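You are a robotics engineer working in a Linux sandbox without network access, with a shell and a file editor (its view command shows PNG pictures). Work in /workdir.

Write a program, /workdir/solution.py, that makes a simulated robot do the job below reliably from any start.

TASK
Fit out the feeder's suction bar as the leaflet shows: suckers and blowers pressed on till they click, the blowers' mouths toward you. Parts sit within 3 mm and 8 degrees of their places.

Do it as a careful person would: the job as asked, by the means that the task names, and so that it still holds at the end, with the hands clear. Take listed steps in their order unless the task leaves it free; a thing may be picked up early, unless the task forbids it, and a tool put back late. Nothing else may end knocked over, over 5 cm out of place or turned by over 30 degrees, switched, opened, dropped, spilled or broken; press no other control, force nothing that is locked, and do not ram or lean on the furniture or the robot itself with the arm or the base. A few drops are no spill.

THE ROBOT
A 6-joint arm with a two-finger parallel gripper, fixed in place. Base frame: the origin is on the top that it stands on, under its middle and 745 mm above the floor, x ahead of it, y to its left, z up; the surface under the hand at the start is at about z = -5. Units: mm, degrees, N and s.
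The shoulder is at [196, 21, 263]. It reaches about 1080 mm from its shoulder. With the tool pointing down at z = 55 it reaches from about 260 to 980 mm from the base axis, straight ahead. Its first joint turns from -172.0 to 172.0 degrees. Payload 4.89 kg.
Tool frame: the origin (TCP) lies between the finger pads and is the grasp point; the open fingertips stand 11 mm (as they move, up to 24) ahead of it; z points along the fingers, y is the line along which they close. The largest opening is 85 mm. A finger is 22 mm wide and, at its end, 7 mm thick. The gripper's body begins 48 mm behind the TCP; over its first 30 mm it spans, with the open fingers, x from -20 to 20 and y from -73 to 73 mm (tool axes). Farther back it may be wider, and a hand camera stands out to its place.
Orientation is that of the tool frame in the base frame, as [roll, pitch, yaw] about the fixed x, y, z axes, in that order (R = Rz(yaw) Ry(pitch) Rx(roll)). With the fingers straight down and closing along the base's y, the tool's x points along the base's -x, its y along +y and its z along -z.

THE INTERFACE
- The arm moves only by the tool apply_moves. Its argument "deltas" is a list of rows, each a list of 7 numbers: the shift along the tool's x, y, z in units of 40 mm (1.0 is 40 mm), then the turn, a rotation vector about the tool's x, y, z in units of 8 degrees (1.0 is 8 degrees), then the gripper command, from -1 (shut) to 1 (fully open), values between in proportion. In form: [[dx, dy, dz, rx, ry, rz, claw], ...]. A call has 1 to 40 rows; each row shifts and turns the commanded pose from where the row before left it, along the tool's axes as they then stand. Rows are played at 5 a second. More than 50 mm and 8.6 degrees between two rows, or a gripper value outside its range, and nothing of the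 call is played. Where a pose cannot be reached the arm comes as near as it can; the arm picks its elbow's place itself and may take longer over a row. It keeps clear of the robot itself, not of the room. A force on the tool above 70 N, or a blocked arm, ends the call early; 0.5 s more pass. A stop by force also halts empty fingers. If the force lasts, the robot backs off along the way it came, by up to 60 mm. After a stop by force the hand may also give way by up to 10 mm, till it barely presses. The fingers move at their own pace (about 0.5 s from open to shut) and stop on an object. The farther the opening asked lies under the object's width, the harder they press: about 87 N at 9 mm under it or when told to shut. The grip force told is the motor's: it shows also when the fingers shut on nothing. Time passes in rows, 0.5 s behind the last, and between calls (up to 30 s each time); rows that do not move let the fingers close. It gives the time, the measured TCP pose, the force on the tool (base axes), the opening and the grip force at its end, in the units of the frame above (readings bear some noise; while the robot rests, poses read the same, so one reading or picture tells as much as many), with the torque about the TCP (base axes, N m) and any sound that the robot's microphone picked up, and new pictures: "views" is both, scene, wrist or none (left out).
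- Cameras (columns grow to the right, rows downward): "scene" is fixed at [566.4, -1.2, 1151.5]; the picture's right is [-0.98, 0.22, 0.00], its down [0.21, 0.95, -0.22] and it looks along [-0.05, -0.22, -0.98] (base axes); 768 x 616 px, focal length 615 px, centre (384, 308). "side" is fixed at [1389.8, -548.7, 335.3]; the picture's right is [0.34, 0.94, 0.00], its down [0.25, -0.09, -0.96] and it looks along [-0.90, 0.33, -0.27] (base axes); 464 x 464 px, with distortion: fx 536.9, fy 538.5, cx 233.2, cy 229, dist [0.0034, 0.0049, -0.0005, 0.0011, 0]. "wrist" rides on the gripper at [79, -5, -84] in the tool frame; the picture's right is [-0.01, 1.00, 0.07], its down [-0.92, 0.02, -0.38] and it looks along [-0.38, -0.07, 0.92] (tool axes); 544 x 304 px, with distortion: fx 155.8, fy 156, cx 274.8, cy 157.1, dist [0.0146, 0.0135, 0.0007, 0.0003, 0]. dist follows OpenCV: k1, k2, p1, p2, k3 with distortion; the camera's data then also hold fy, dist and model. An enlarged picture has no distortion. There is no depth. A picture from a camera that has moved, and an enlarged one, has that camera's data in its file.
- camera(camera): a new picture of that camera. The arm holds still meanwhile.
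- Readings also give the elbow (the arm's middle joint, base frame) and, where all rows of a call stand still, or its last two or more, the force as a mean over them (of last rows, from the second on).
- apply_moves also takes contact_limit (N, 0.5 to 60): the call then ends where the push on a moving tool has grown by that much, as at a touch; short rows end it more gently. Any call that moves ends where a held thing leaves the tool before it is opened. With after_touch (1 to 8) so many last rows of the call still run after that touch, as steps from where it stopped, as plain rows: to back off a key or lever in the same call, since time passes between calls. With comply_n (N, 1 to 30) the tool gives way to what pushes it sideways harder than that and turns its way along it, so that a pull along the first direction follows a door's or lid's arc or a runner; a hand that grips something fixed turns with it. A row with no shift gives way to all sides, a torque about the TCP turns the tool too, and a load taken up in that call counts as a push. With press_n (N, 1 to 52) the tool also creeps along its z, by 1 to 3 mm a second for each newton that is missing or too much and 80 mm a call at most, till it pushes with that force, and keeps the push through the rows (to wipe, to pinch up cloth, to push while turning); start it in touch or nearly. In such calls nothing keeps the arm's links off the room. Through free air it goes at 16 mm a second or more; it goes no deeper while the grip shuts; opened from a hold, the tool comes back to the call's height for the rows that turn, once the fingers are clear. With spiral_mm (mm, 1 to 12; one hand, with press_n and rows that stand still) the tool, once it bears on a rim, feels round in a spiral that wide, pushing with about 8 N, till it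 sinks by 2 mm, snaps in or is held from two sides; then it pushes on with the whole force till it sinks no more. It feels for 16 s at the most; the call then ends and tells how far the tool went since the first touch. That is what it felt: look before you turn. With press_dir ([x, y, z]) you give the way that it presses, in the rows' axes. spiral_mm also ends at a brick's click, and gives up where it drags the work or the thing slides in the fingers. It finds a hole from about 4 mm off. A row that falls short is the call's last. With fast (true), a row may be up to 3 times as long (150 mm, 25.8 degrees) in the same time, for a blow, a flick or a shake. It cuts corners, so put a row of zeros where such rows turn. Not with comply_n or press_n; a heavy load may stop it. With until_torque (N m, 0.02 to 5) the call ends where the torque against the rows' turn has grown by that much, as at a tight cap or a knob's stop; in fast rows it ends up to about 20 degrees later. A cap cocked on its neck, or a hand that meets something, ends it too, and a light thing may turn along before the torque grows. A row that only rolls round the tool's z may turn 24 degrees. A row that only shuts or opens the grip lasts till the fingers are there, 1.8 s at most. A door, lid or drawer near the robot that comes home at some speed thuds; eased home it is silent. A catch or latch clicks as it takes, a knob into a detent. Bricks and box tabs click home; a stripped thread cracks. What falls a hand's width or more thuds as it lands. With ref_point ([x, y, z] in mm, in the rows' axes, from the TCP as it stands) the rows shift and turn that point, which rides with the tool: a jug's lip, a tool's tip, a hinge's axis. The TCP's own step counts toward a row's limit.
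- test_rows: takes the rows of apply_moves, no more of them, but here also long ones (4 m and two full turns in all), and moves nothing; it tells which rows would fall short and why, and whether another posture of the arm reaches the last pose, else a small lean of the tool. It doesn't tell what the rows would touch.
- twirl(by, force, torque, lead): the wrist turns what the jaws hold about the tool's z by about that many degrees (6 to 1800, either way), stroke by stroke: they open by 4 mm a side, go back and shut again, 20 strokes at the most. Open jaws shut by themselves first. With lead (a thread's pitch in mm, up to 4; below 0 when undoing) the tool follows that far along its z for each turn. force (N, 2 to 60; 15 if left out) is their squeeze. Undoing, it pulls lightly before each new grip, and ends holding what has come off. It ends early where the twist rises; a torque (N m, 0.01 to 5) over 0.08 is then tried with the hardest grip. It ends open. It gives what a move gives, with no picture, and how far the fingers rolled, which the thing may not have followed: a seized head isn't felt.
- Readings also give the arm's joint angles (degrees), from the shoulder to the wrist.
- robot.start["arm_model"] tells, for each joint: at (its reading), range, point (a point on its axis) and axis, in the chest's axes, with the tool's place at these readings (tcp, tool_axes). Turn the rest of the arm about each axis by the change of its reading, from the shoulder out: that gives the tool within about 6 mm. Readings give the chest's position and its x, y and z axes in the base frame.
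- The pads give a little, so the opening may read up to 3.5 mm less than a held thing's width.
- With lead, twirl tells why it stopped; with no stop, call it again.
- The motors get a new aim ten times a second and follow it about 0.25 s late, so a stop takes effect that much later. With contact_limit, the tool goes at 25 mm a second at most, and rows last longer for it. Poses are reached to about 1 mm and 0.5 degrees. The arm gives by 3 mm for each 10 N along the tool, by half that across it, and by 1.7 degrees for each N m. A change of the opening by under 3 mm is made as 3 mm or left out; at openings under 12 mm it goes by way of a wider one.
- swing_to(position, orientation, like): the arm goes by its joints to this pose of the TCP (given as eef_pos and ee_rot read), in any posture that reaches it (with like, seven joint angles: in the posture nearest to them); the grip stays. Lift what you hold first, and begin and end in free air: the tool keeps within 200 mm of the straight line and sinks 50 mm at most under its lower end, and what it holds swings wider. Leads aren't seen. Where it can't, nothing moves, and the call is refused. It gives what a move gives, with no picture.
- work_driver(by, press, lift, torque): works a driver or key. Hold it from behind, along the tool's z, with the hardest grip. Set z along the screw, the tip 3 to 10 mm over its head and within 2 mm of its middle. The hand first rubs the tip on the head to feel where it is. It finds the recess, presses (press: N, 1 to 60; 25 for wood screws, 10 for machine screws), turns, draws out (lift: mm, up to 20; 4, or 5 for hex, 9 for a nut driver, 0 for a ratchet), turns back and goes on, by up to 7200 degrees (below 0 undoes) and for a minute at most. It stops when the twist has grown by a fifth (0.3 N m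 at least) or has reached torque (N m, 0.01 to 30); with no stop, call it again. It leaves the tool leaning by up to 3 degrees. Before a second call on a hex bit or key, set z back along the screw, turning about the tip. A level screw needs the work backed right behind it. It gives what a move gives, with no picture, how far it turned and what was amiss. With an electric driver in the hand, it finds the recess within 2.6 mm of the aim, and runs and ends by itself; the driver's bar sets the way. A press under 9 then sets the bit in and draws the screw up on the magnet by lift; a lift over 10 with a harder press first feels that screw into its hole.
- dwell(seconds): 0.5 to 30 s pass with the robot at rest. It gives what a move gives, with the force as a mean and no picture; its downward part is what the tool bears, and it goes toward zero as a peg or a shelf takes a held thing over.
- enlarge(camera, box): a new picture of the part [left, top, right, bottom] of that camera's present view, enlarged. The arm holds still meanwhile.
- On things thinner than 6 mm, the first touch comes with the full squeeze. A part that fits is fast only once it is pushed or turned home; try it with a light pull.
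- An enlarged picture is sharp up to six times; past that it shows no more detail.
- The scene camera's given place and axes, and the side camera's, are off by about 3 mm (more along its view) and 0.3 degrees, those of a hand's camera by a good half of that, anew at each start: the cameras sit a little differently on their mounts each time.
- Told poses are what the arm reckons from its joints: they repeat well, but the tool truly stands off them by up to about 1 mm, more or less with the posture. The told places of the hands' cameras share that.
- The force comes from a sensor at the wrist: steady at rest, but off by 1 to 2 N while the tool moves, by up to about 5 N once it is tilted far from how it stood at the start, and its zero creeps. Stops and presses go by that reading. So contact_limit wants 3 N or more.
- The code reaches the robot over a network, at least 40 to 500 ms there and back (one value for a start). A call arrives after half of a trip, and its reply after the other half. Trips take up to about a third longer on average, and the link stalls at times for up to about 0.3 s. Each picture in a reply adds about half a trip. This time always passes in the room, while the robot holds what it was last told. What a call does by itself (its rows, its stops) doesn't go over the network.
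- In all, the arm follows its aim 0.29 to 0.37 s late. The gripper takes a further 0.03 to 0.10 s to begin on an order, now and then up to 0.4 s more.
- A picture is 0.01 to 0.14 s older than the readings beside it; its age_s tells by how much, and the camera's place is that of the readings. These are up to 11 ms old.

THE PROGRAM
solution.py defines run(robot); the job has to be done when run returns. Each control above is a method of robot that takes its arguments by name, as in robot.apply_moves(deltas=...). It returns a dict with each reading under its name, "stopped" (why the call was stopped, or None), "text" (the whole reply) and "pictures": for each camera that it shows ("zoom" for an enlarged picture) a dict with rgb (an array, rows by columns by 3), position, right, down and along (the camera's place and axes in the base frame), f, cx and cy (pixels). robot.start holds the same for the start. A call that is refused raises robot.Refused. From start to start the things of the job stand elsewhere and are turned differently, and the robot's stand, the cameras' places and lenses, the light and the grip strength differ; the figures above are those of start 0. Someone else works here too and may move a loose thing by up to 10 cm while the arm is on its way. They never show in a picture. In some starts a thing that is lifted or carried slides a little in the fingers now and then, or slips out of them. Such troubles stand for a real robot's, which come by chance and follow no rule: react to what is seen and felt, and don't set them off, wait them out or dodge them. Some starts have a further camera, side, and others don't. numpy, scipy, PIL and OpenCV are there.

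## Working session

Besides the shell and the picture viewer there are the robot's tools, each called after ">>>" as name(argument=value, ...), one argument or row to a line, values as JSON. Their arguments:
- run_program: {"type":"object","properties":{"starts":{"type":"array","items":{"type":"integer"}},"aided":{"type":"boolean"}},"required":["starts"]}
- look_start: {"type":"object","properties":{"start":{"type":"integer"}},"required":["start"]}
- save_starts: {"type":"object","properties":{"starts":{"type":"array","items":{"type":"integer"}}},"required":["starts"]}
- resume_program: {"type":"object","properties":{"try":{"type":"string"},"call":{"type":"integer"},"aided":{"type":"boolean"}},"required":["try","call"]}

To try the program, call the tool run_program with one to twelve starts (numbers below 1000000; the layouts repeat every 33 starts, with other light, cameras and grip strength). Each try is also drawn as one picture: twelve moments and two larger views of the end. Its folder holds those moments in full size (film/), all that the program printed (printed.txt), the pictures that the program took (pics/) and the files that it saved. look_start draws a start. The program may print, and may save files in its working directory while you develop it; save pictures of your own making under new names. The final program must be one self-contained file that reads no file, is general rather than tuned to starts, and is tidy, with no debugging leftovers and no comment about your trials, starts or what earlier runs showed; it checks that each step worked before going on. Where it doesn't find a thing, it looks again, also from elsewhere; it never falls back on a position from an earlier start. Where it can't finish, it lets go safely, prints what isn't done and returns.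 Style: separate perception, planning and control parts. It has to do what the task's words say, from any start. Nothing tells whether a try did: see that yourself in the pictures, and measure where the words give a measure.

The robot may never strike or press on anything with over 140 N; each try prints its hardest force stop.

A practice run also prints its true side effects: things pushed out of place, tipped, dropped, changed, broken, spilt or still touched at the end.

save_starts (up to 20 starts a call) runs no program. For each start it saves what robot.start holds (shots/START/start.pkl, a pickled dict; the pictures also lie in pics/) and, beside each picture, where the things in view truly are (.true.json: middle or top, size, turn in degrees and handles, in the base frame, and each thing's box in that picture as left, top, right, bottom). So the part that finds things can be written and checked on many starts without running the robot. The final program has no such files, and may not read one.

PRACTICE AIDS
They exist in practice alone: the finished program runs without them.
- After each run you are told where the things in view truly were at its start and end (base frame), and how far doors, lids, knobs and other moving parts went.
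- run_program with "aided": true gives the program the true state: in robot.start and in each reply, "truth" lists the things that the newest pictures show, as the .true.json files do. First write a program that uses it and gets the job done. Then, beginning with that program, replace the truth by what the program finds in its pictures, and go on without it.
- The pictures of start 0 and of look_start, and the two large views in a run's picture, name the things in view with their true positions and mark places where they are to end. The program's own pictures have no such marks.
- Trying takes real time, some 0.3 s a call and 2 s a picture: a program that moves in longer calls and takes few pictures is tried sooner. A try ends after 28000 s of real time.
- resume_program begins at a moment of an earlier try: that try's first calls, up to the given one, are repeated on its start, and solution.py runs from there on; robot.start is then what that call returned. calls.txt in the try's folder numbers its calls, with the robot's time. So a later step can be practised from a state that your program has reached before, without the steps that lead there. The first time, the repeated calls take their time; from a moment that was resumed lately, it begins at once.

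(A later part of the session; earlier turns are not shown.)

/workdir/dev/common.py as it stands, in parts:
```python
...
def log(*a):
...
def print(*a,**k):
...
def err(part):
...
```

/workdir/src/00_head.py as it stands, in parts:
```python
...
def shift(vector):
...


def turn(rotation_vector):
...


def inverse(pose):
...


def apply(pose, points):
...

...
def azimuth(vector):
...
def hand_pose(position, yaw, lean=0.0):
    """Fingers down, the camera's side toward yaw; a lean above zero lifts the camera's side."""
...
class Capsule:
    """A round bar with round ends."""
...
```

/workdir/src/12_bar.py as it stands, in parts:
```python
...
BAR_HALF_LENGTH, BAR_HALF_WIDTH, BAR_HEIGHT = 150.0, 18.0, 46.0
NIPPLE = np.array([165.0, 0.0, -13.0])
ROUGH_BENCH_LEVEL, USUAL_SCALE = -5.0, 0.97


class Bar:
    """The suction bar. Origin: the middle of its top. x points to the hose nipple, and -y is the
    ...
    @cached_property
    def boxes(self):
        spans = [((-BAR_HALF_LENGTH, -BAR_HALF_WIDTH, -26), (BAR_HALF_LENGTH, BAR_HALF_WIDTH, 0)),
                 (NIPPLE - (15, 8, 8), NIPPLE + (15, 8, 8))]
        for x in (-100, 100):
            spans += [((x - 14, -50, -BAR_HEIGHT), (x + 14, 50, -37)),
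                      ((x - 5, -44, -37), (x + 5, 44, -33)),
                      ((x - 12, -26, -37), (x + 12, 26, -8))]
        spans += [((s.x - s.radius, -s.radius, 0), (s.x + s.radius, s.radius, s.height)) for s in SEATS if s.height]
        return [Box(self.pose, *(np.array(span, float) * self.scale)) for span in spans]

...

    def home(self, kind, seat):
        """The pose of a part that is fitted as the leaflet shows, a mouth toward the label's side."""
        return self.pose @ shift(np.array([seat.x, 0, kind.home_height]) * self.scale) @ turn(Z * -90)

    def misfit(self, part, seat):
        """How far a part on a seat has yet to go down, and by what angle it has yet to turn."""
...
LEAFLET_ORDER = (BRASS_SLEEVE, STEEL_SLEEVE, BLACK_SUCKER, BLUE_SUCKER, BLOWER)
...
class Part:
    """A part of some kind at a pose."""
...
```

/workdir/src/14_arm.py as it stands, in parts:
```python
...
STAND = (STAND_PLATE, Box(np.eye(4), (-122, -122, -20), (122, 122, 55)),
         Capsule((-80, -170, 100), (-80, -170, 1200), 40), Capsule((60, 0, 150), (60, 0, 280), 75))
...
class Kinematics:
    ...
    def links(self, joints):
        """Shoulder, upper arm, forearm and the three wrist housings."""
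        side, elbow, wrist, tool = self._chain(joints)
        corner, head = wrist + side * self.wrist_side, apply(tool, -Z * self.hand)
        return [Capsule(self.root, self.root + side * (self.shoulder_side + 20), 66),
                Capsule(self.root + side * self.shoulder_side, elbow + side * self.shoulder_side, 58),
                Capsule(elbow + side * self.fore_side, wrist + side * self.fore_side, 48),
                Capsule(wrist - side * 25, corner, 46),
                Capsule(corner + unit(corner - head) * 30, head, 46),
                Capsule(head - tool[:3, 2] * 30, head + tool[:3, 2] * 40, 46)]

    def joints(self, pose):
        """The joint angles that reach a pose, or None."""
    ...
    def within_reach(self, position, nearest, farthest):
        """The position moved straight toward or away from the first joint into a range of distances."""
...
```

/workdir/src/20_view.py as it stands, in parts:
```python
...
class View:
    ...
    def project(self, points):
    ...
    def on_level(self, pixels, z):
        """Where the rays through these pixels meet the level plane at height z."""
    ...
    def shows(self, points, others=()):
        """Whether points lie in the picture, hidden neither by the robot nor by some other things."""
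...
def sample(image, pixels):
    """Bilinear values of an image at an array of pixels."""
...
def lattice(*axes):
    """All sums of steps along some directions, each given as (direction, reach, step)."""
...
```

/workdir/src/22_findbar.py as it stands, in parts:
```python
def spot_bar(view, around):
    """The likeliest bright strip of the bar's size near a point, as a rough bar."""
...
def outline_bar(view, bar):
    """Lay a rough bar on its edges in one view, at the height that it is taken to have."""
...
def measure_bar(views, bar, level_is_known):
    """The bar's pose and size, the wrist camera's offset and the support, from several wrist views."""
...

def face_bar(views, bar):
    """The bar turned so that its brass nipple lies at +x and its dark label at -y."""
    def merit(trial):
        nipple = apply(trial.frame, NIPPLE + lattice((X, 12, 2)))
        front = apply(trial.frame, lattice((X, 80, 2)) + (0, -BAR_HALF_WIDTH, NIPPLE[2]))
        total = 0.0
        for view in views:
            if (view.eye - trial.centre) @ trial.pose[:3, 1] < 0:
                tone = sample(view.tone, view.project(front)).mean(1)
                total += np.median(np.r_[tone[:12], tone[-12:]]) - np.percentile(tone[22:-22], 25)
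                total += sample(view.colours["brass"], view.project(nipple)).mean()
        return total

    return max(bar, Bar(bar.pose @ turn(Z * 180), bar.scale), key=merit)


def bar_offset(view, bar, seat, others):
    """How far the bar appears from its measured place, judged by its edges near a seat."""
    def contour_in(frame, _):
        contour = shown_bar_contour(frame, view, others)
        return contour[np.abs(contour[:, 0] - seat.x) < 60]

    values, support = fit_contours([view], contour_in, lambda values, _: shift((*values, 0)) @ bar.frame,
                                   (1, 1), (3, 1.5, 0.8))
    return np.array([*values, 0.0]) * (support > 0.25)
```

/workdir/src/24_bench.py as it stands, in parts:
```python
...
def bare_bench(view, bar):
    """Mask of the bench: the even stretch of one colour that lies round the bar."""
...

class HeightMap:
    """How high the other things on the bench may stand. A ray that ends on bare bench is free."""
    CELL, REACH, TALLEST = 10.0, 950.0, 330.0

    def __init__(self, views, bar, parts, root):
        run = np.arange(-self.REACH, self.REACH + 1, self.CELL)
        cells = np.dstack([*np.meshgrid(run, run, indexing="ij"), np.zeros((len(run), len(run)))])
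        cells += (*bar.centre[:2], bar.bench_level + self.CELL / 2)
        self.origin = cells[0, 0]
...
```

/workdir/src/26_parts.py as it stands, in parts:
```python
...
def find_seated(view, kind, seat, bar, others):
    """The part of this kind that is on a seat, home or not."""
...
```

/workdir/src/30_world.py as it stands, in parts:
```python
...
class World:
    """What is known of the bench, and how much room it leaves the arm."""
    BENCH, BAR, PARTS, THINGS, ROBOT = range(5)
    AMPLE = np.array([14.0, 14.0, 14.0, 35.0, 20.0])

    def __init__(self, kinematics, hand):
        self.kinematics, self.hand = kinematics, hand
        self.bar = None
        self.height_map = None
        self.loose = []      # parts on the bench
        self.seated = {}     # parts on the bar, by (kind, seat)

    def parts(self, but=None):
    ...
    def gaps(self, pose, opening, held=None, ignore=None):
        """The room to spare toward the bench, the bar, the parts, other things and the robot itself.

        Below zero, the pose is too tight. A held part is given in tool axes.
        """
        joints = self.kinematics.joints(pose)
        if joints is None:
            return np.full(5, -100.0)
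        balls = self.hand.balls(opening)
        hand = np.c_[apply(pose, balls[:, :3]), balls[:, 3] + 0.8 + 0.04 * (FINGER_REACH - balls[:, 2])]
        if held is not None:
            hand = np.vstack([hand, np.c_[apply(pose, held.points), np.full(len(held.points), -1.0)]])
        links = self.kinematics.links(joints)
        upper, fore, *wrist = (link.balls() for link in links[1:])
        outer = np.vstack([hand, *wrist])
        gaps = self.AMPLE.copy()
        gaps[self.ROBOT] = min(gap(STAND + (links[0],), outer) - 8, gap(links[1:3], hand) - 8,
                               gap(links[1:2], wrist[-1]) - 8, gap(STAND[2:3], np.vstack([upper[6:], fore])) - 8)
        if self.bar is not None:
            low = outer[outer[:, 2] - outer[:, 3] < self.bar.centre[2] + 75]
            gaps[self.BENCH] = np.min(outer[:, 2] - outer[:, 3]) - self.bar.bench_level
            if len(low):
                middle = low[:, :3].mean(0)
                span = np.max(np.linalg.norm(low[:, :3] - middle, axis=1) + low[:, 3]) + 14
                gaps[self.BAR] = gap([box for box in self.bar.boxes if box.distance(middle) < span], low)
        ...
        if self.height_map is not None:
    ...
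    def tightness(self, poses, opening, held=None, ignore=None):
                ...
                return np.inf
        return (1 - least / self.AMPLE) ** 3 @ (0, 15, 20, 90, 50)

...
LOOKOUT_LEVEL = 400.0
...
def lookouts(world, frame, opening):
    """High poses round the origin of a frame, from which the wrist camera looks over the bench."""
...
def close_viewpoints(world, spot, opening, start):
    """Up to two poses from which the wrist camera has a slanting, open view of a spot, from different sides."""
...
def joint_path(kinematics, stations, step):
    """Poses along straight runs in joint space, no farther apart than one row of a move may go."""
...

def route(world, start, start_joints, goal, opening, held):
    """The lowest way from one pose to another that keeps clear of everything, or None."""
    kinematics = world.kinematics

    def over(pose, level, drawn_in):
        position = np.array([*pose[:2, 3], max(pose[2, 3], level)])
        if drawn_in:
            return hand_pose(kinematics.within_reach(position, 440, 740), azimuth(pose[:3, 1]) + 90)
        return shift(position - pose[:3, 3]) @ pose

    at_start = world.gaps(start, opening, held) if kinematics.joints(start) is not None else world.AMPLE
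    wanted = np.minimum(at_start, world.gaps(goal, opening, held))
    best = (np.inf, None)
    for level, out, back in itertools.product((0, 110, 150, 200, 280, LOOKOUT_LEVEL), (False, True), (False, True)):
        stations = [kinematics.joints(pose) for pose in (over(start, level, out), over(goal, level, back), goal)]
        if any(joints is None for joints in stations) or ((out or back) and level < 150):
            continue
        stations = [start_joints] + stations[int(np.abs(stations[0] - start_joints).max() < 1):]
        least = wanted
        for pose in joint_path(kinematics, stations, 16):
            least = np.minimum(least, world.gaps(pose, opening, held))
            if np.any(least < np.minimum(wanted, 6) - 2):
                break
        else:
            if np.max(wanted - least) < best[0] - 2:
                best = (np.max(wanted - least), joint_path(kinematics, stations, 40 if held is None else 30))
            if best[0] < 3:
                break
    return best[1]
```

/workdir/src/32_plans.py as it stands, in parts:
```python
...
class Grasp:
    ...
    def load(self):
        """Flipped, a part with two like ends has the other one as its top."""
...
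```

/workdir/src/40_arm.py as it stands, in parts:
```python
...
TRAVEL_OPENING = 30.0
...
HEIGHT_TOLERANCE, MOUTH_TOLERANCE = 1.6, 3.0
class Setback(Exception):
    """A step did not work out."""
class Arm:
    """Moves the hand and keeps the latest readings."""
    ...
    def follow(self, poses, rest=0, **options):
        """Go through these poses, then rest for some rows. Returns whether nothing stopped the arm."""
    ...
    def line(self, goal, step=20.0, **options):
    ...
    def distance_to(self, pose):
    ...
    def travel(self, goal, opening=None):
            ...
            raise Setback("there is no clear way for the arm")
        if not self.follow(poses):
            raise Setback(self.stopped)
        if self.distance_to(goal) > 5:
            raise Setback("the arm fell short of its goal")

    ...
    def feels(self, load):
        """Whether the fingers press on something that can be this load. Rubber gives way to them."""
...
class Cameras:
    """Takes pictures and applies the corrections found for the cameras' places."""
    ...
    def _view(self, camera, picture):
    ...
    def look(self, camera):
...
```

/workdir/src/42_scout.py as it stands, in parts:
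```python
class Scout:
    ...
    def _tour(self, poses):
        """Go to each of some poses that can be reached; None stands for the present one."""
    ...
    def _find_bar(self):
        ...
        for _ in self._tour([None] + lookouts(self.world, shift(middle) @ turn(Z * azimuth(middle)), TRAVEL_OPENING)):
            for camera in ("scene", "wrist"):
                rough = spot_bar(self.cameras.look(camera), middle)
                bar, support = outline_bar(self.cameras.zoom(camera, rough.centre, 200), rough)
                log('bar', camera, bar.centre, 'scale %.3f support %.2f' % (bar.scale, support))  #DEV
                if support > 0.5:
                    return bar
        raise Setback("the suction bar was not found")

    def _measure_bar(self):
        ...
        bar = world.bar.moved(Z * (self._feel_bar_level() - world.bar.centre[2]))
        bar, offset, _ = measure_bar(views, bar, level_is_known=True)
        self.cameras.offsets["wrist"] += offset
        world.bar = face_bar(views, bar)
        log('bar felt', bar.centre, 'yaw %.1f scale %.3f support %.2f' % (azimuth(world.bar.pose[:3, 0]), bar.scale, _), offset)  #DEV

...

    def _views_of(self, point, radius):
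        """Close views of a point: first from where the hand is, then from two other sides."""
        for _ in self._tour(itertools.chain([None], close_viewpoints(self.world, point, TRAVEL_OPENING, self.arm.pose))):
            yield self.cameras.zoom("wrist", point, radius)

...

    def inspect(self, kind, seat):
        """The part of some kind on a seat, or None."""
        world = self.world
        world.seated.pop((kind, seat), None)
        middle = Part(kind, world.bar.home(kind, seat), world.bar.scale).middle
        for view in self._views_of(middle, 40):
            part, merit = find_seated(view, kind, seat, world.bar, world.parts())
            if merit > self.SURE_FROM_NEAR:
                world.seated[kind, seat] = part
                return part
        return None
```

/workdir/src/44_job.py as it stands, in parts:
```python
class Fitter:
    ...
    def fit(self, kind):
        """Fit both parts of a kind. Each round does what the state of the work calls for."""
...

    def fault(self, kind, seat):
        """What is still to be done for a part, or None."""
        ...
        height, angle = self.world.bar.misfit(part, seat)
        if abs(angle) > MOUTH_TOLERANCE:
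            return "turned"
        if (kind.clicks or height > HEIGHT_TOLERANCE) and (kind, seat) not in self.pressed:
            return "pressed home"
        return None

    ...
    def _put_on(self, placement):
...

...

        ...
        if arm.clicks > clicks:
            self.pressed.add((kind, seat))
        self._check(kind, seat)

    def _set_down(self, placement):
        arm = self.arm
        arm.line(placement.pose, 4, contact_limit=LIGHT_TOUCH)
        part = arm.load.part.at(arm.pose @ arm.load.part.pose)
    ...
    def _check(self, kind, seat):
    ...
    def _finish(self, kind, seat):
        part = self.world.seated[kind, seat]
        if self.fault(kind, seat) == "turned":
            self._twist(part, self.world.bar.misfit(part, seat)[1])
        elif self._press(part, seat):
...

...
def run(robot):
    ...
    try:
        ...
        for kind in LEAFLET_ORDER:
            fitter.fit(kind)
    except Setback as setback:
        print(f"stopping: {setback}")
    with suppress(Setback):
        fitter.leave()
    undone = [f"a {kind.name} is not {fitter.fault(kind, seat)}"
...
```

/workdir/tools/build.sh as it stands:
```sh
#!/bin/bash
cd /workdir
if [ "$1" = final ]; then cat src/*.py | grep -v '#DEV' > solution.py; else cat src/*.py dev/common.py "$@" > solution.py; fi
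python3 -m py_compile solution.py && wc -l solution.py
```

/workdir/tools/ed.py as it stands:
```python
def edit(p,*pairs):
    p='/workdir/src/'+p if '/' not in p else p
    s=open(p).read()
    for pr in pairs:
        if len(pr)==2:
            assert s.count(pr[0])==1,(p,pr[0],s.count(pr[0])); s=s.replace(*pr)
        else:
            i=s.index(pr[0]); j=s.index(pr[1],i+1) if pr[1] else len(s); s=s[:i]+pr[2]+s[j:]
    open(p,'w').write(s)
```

View /tmp/m.png

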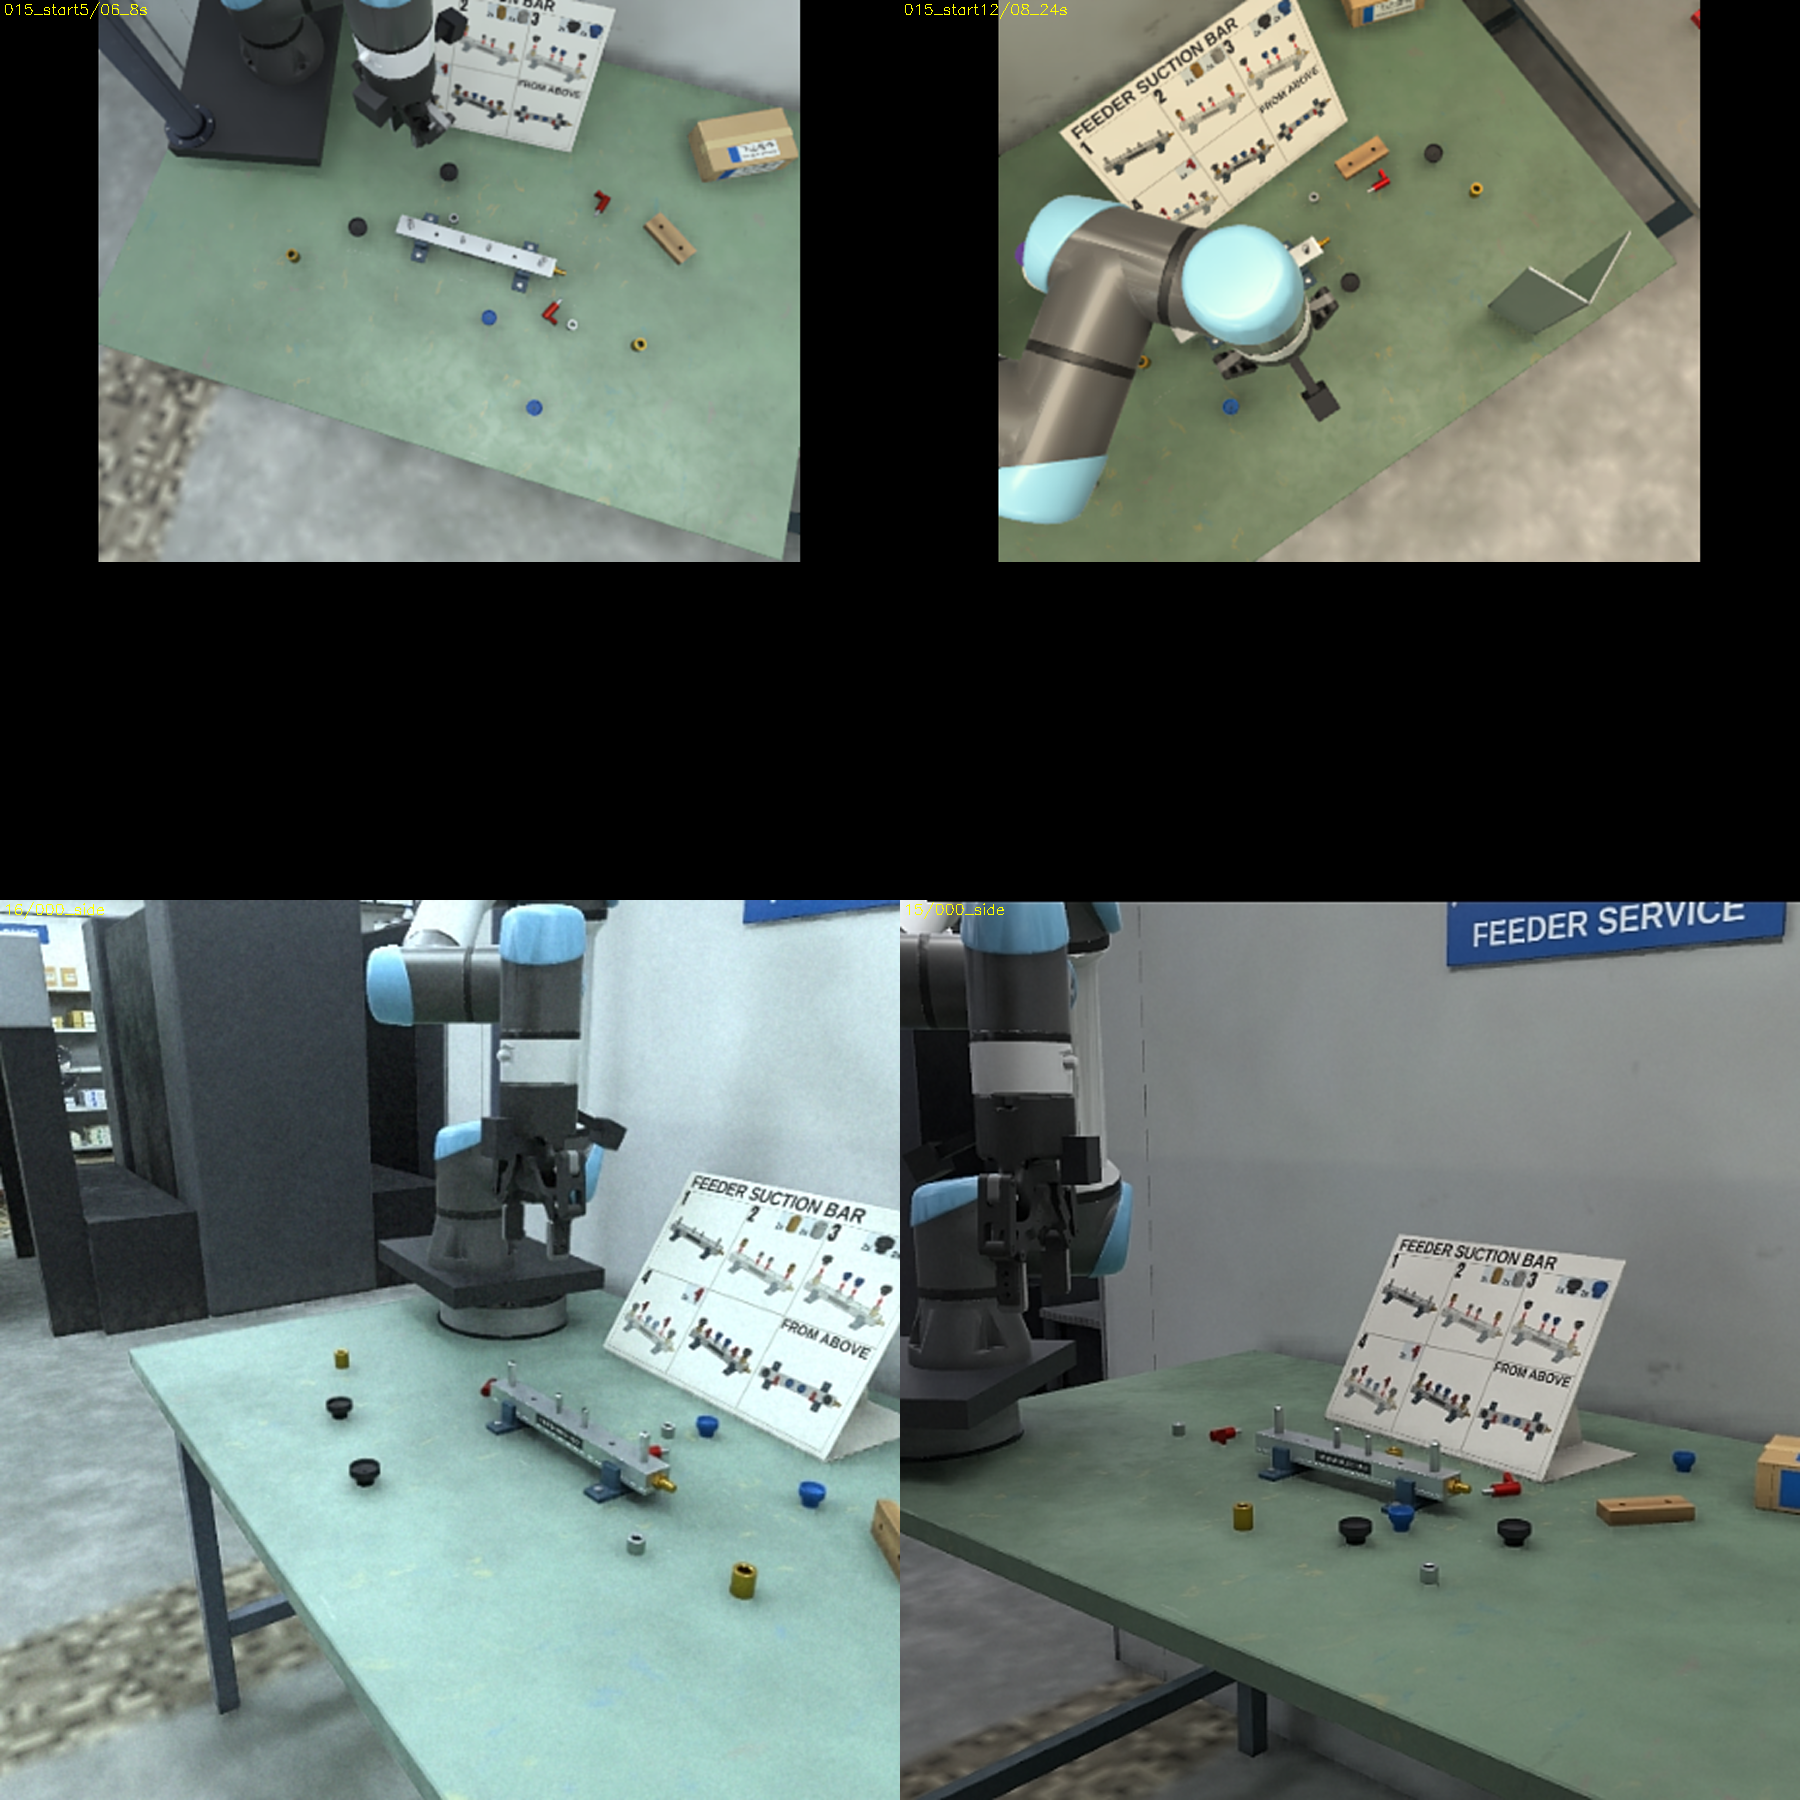

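```bash
cd /workdir && cp -r src /tmp/src_bak1 && python3 - <<'E'
exec(open('/workdir/tools/ed.py').read())
edit('12_bar.py',("ROUGH_BENCH_LEVEL, USUAL_SCALE = -5.0, 0.97\n","ROUGH_BENCH_LEVEL, USUAL_SCALE = -5.0, 0.97\nROOM_BEHIND_BAR = 462.0     # the bench ends at a wall on the leaflet's side\n"))
edit('14_arm.py',('"""Shoulder, upper arm, forearm and the three wrist housings."""','"""Shoulder, upper arm, forearm, elbow and the three wrist housings."""'),
("                Capsule(wrist - side * 25, corner, 46),\n","                Capsule(elbow, elbow + side * (self.shoulder_side + 12), 66),\n                Capsule(wrist - side * 25, corner, 46),\n"))
edit('30_world.py',
("    BENCH, BAR, PARTS, THINGS, ROBOT = range(5)\n    AMPLE = np.array([14.0, 14.0, 14.0, 35.0, 20.0])\n",
 "    BENCH, BAR, PARTS, THINGS, ROBOT, WALL = range(6)\n    AMPLE = np.array([14.0, 14.0, 14.0, 35.0, 20.0, 14.0])\n"),
("the parts, other things and the robot itself.","the parts, other things, the robot and the wall."),
("np.full(5, -100.0)","np.full_like(self.AMPLE, -100.0)"),
("upper, fore, *wrist = ","upper, fore, elbow, *wrist = "),
("            gaps[self.BENCH] = np.min(outer[:, 2] - outer[:, 3]) - self.bar.bench_level\n",
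 "            gaps[self.BENCH] = np.min(outer[:, 2] - outer[:, 3]) - self.bar.bench_level\n"
 "            arm = np.vstack([outer, elbow])\n"
 "            gaps[self.WALL] = ROOM_BEHIND_BAR - np.max(apply(inverse(self.bar.pose), arm[:, :3])[:, 1] + arm[:, 3])\n"),
("@ (0, 15, 20, 90, 50)","@ (0, 15, 20, 90, 50, 20)"),
("def route(", None, '''def route(world, start, start_joints, goal, opening, held):
    """The lowest way from one pose to another with as much room as there is at its ends, or else
    the roomiest one. None if all are too tight."""
    kinematics = world.kinematics

    def over(pose, level, drawn_in):
        position = np.array([*pose[:2, 3], max(pose[2, 3], level)])
        if drawn_in:
            return hand_pose(kinematics.within_reach(position, 440, 740), azimuth(pose[:3, 1]) + 90)
        return shift(position - pose[:3, 3]) @ pose

    def shortfall(gaps):
        return np.max(np.maximum(wanted - gaps, 0) + 4 * np.maximum(np.minimum(wanted, 6) - gaps - 2, 0))

    at_start = world.gaps(start, opening, held) if kinematics.joints(start) is not None else world.AMPLE
    wanted = np.minimum(at_start, world.gaps(goal, opening, held))
    needed = np.minimum(wanted, 2) - (2, 2, 2, 15, 8, 8)
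    best = (np.inf, None)
    for level, out, back in itertools.product((0, 110, 150, 200, 280, LOOKOUT_LEVEL), (False, True), (False, True)):
        stations = [kinematics.joints(pose) for pose in (over(start, level, out), over(goal, level, back), goal)]
        if any(joints is None for joints in stations) or ((out or back) and level < 150):
            continue
        stations = [start_joints] + stations[int(np.abs(stations[0] - start_joints).max() < 1):]
        least = wanted
        for pose in joint_path(kinematics, stations, 16):
            least = np.minimum(least, world.gaps(pose, opening, held))
            if np.any(least < needed) or shortfall(least) > best[0] - 2:
                break
        else:
            best = (shortfall(least), joint_path(kinematics, stations, 40 if held is None else 30))
            if best[0] < 3:
                break
    return best[1]


'''))
edit('24_bench.py',("class HeightMap:",'''def face_leaflet(views, bar):
    """The bar turned so that +y is the side on which the leaflet covers the bench."""
    def cover(trial, view, bare):
        spots = apply(trial.pose, lattice((X, 180, 20), (Y, 60, 20)) + (0, 290, -BAR_HEIGHT))
        return np.sum((0.7 - sample(np.float32(bare), view.project(spots))) * view.shows(spots, STAND))

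    masks = [bare_bench(view, bar) for view in views]
    return max(bar, bar.reversed(), key=lambda trial: sum(cover(trial, *pair) for pair in zip(views, masks)))


class HeightMap:'''))
edit('12_bar.py',("    def home(self, kind, seat):","    def reversed(self):\n        return Bar(self.pose @ turn(Z * 180), self.scale)\n\n    def home(self, kind, seat):"))
edit('22_findbar.py',("Bar(bar.pose @ turn(Z * 180), bar.scale), key=merit","bar.reversed(), key=merit"))
E
export OMP_NUM_THREADS=1 OPENBLAS_NUM_THREADS=1 && cat > /tmp/w3.py <<'E'
exec(open('/workdir/tools/ld.py').read())
import json
class R: pass
NOW=[0]
for s in range(20):
    r=R(); r.start=st=pickle.load(open(f'shots/{s}/start.pkl','rb')); st.setdefault('stopped',None)
    arm=Arm(r); cams=Cameras(r,arm)
    V=[cams._view(c,st['pictures'][c]) for c in('scene','wrist')]
    mid=V[0].on_level(V[0].centre,-5)
    bar,sup=max((outline_bar(v,spot_bar(v,mid)) for v in V),key=lambda f:f[1])
    bar=face_leaflet(V,bar); inv=inverse(bar.pose)
    def cover(trial, view):
        spots = apply(trial.pose, lattice((X, 180, 20), (Y, 60, 20)) + (0, 290, -BAR_HEIGHT))
        return round(np.sum((0.7 - sample(np.float32(bare_bench(view,bar)), view.project(spots))) * view.shows(spots, STAND)))
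    print(s,'yaw %.0f'%azimuth(bar.pose[:3,0]),[cover(bar,v) for v in V],[cover(bar.reversed(),v) for v in V],'hand',apply(inv,arm.position).round(),'mid',apply(inv,mid).round(),end=' ')
    arm.world.bar=bar; print(arm.world.gaps(arm.pose,85)[4:],arm.world.gaps(shift(Z*(400-arm.position[2]))@arm.pose,30)[4:],[tuple(apply(inv,p[:3,3]).round()[:2].astype(int).tolist()) for p in lookouts(arm.world,bar.pose,30)])
E
python3 /tmp/w3.py
```

```text
0 yaw -179 [64, 59] [-40, -27] hand [260. 252. 263.] mid [ 22.   8. -45.] [20. 14.] [20. 14.] [(260, 1), (0, 170), (-250, -4), (0, -170)]
1 yaw -41 [61, 86] [-13, -18] hand [-154.  176.  302.] mid [ -22. -141.  -45.] [20. 14.] [20. 14.] [(260, 0), (0, 170), (-322, 134), (153, -111)]
2 yaw 144 [75, 69] [-33, -9] hand [112.  83. 332.] mid [ -84. -135.  -45.] [20. 14.] [20. 14.] [(193, -9), (0, 170), (-232, -11), (0, -170)]
3 yaw -166 [93, 93] [-38, 0] hand [ 79. 299. 245.] mid [-25. -49. -45.] [20. 14.] [20. 14.] [(176, 41), (0, 170), (-260, 0), (0, -170)]
4 yaw 169 [62, 74] [-40, -36] hand [ 42. 176. 313.] mid [ 52.  29. -45.] [20. 14.] [20. 14.] [(200, 110), (0, 170), (-260, 0), (0, -170)]
5 yaw -13 [73, 42] [-36, -5] hand [131. 292. 280.] mid [-30. -67. -45.] [20. 14.] [20. 14.] [(260, 0), (-7, 107), (-161, -125), (0, -170)]
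6 yaw -139 [62, 42] [-15, -18] hand [  25. -204.  331.] mid [ -10. -114.  -45.] [20. 14.] [20. 14.] [(248, 13), (0, 170), (-253, -2), (0, -170)]
7 yaw -60 [47, 48] [-39, 0] hand [-99. 284. 276.] mid [  2.  48. -45.] [20. 14.] [20. 14.] [(260, 0), (0, 170), (-180, 26), (0, -170)]
8 yaw -37 [93, 50] [-37, -29] hand [ -98. -172.  280.] mid [102. -26. -45.] [20. 14.] [20. 14.] [(260, 0), (0, 170), (-165, -44), (0, -170)]
9 yaw -76 [77, 62] [-27, -40] hand [  53. -313.  222.] mid [-104.  -24.  -45.] [20. 14.] [-1.9 14. ] [(203, 48), (0, 170), (-225, -10), (0, -170)]
10 yaw -78 [73, 0] [-23, -40] hand [  40. -374.  234.] mid [-31.  40. -45.] [-20.51  14.  ] [-20.3  14. ] [(246, -3), (0, 170), (-233, 21), (0, -170)]
11 yaw -176 [69, 78] [-40, -40] hand [ 37. -57. 335.] mid [-87. -11. -45.] [20. 14.] [20. 14.] [(230, 32), (0, 170), (-260, 0), (0, -170)]
12 yaw 13 [20, 73] [-39, -23] hand [ 25.  66. 221.] mid [153. -74. -45.] [20. 14.] [20. 14.] [(252, 2), (0, 170), (-182, -68), (0, -170)]
13 yaw 140 [86, 0] [-9, -35] hand [ -39. -364.  236.] mid [-151.   33.  -45.] [20. 14.] [20. 14.] [(120, -16), (0, 170), (-260, 0), (0, -170)]
14 yaw -137 [56, 45] [-38, -40] hand [   9. -141.  298.] mid [ 65. -54. -45.] [20. 14.] [20. 14.] [(228, 25), (0, 170), (-251, -2), (0, -170)]
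15 yaw -34 [93, 59] [-23, -40] hand [  46. -431.  236.] mid [ 35.  28. -45.] [20. 14.] [20. 14.] [(240, -4), (0, 170), (-229, 20), (0, -170)]
16 yaw 97 [84, 0] [-34, -20] hand [ 14. -71. 224.] mid [ -86. -115.  -45.] [20. 14.] [20. 14.] [(260, 0), (0, 170), (-150, -86), (0, -170)]
17 yaw 177 [75, 75] [-39, -34] hand [256. 198. 305.] mid [ 59.  24. -45.] [20. 14.] [20. 14.] [(251, 11), (0, 170), (-260, 0), (0, -170)]
18 yaw -149 [38, 85] [-35, -26] hand [ 59.  41. 251.] mid [ 31. -43. -45.] [20. 14.] [20. 14.] [(233, 29), (0, 170), (-260, 0), (0, -170)]
19 yaw -173 [85, 86] [-21, -10] hand [170. 275. 231.] mid [-171.  -33.  -45.] [20. 14.] [20. 14.] [(245, 18), (0, 170), (-260, 0), (0, -170)]
```

```bash
cd /workdir && python3 - <<'E'
exec(open('/workdir/tools/ed.py').read())
edit('22_findbar.py',("def face_bar(","def bar_offset(",""))
edit('12_bar.py',("    def reversed(self):\n        return Bar(self.pose @ turn(Z * 180), self.scale)\n\n",""))
edit('24_bench.py',("    return max(bar, bar.reversed(), key=lambda trial: sum(cover(trial, *pair) for pair in zip(views, masks)))",
"    return max(bar, Bar(bar.pose @ turn(Z * 180), bar.scale),\n               key=lambda trial: sum(cover(trial, view, bare) for view, bare in zip(views, masks)))"))
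edit('30_world.py',("        if self.bar is not None:\n            low","        if self.bar is None:\n            gaps[self.WALL] = joints[1] + 5     # until the wall's place is known, the upper arm stays upright\n        else:\n            low"))
edit('42_scout.py',
("""            for camera in ("scene", "wrist"):
                rough = spot_bar(self.cameras.look(camera), middle)
""","""            views = {camera: self.cameras.look(camera) for camera in ("scene", "wrist")}
            for camera, view in views.items():
                rough = spot_bar(view, middle)
"""),
("                    return bar\n        raise Setback(\"the suction","                    return face_leaflet(views.values(), bar)\n        raise Setback(\"the suction"),
("""        bar, offset, _ = measure_bar(views, bar, level_is_known=True)
        self.cameras.offsets["wrist"] += offset
        world.bar = face_bar(views, bar)
        log('bar felt', bar.centre, 'yaw %.1f scale %.3f support %.2f' % (azimuth(world.bar.pose[:3, 0]), bar.scale, _), offset)""",
"""        world.bar, offset, _ = measure_bar(views, bar, level_is_known=True)
        self.cameras.offsets["wrist"] += offset
        log('bar felt', world.bar.centre, 'yaw %.1f scale %.3f support %.2f' % (azimuth(world.bar.pose[:3, 0]), world.bar.scale, _), offset)"""))
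edit('40_arm.py',
("""        if not self.follow(poses):
            raise Setback(self.stopped)
""","""        passed = [self.pose] + poses
        if not self.follow(poses):
            reason = self.stopped
            if self.load is None or self.feels(self.load):
                self.line(passed[max(np.argmin([self.distance_to(pose) for pose in passed]) - 2, 0)])
            raise Setback(reason)
"""))
E
grep -n "NIPPLE" src/*.py; grep -h "!!" runs/*/log.txt | cut -c1-150 | sed 's/^ *[0-9]* *//; s/row [0-9]*/row N/' | sort | uniq -c | sort -rn | head -20; grep -h -A6 "twist" runs/013_start{2,6}/log.txt | cut -c1-170 | head -60
```

```text
src/12_bar.py:15:NIPPLE = np.array([165.0, 0.0, -13.0])
src/12_bar.py:41:                 (NIPPLE - (15, 8, 8), NIPPLE + (15, 8, 8))]
     29 !! ['heard: snap'] 
     15 !! ['heard: thud'] 
     10 !! [] stopped in row N: it sank and bears again, or is held from two sides; the commanded pose i
      8 !! [] stopped in row N: the held thing left the tool; the commanded pose is now the measured one
      4 !! [] stopped in row N: the arm was blocked (upper arm on something outside); the commanded pos
      4 !! ['heard: snap'] stopped in row N: the force on the tool changed by as much as was asked; the commanded pos
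      4 !! ['heard: snap'] stopped in row N: it sank and bears again, or is held from two sides; the commanded pose i
      3 !! [] stopped in row N: the arm was blocked; the commanded pose is now the measured one
      2 !! ['heard: thud, thud'] 
      1 !! ['heard: thud'] stopped in row N: the held thing left the tool; the commanded pose is now the measured one
  397 twist 53 yaw 37 lean 0
  411    twisted, grip 15.1 [-1.6  4.6  2.6] None
  415       fit052 red sup 0.75 (True, 0)
  415    seated: height 7.9 angle -0.3 ERR [ 0.6 -0.6 -1.1] tilt 0/0 yaw 54/144.0
  415 press yaw 90 lean 0
  442    !! ['heard: snap'] 
  442    pressed [ 0.   1.7 37.2] touch at 0.4, end -7.6 side [ 0.9 -0.6]
  442    felt height 0.6
--
  513 twist 158 yaw -68 lean 0
  527    twisted, grip 15.1 [3.3 2.6 3. ] None
  530       fit059 red sup 0.73 (True, 0)
  530    seated: height 8.2 angle 1.0 ERR [ 0.4  0.3 -0.8] tilt 0/0 yaw 53/143.0
  530 press yaw 90 lean 0
  555    !! ['heard: snap'] 
  555    pressed [-0.8  1.7 26.8] touch at 0.5, end -8.6 side [ 1.  -0.3]
  555    felt height -0.3
--
  632 twist 6 yaw -96 lean 0
  647    twisted, grip 15.5 [0.7 0.2 0. ] None
  651       fit055 red sup 0.73 (True, 1)
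  651    seated: height 7.6 angle -2.5 ERR [0.1 0.2 2.2] tilt 1/1 yaw 133/-136.0
  651 press yaw -90 lean 0
  674    !! ['heard: snap'] 
  674    pressed [-1.5  0.4 20.3] touch at -2.0, end -7.4 side [0.2 0.8]
  674    felt height 0.1
--
  753 twist 157 yaw -67 lean 0
  772    twisted, grip 15.5 [-2.8 -0.5  0.7] None
  776       fit062 red sup 0.65 (True, 1)
  776    seated: height 5.5 angle 1.9 ERR [ 0.  -0.   0.1] tilt 1/1 yaw 129/-140.0
  776 press yaw 90 lean 0
  798    !! ['heard: snap'] 
  798    pressed [-1.5 -0.5 20.2] touch at 0.3, end -4.3 side [1.2 0.4]
  798    felt height 1.1
```

```bash
cd /workdir && python3 - <<'E'
exec(open('/workdir/tools/ed.py').read())
edit('12_bar.py',("NIPPLE = np.array([165.0, 0.0, -13.0])\n",""),
("""    def boxes(self):
""",'''    def boxes(self):
        """The body, the nipple, the two feet and the stems."""
'''),
("(NIPPLE - (15, 8, 8), NIPPLE + (15, 8, 8))]","((BAR_HALF_LENGTH, -8, -21), (BAR_HALF_LENGTH + 30, 8, -5))]"))
edit('44_job.py',
("""        if abs(angle) > MOUTH_TOLERANCE:
            return "turned"
        if (kind.clicks or height > HEIGHT_TOLERANCE) and (kind, seat) not in self.pressed:
""","""        is_pressed = (kind, seat) in self.pressed
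        if abs(angle) > MOUTH_TOLERANCE * (2 if is_pressed else 1):
            return "turned"
        if (kind.clicks or height > HEIGHT_TOLERANCE) and not is_pressed:
"""),
("    def fault(self, kind, seat):",'''    def review(self, kind):
        """Look at the fitted parts of a kind from a new side, and put right what later work has disturbed."""
        for seat in kind.seats:
            part = self.scout.inspect(kind, seat, from_here=False)
            log('review', kind.colour, part and 'height %.1f angle %.1f' % self.world.bar.misfit(part, seat), err(part))  #DEV
            if part is None or self.world.bar.misfit(part, seat)[0] > HEIGHT_TOLERANCE:
                self.pressed.discard((kind, seat))
        self.fit(kind)

    def fault(self, kind, seat):'''),
("""            fitter.fit(kind)
""","""            fitter.fit(kind)
        for kind in LEAFLET_ORDER:
            if kind.clicks:
                fitter.review(kind)
"""),
("""        part = self.world.seated[kind, seat]
        if self.fault(kind, seat) == "turned":
""","""        part, fault = self.world.seated[kind, seat], self.fault(kind, seat)
        if fault == "turned":
"""),
("""            self.pressed.add((kind, seat))
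        self._check(kind, seat)

    def _come_in""","""            self.pressed.add((kind, seat))
        self._check(kind, seat)
        if self.fault(kind, seat) == fault:
            raise Setback(f"it is not yet fully {fault}")

    def _come_in"""))
edit('42_scout.py',
("""    def _views_of(self, point, radius):
        \"\"\"Close views of a point: first from where the hand is, then from two other sides.\"\"\"
        for _ in self._tour(itertools.chain([None], close_viewpoints(self.world, point, TRAVEL_OPENING, self.arm.pose))):
""","""    def _views_of(self, point, radius, from_here=True):
        \"\"\"Close views of a point: first from where the hand is, then from two other sides.\"\"\"
        others = close_viewpoints(self.world, point, TRAVEL_OPENING, self.arm.pose)
        for _ in self._tour(itertools.chain([None] * from_here, others)):
"""),
("def inspect(self, kind, seat):","def inspect(self, kind, seat, from_here=True):"),
("""        world.seated.pop((kind, seat), None)
        middle = Part(kind, world.bar.home(kind, seat), world.bar.scale).middle
        for view in self._views_of(middle, 40):
            part, merit = find_seated(view, kind, seat, world.bar, world.parts())
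            if merit > self.SURE_FROM_NEAR:
                world.seated[kind, seat] = part
                return part
        return None
""","""        supposed = world.seated.setdefault((kind, seat), Part(kind, world.bar.home(kind, seat), world.bar.scale))
        for view in self._views_of(supposed.middle, 40, from_here):
            part, merit = find_seated(view, kind, seat, world.bar, world.parts(supposed))
            if merit > self.SURE_FROM_NEAR:
                world.seated[kind, seat] = part
                return part
        del world.seated[kind, seat]
        return None
"""))
E
tools/build.sh
```

```text
2231 solution.py
```

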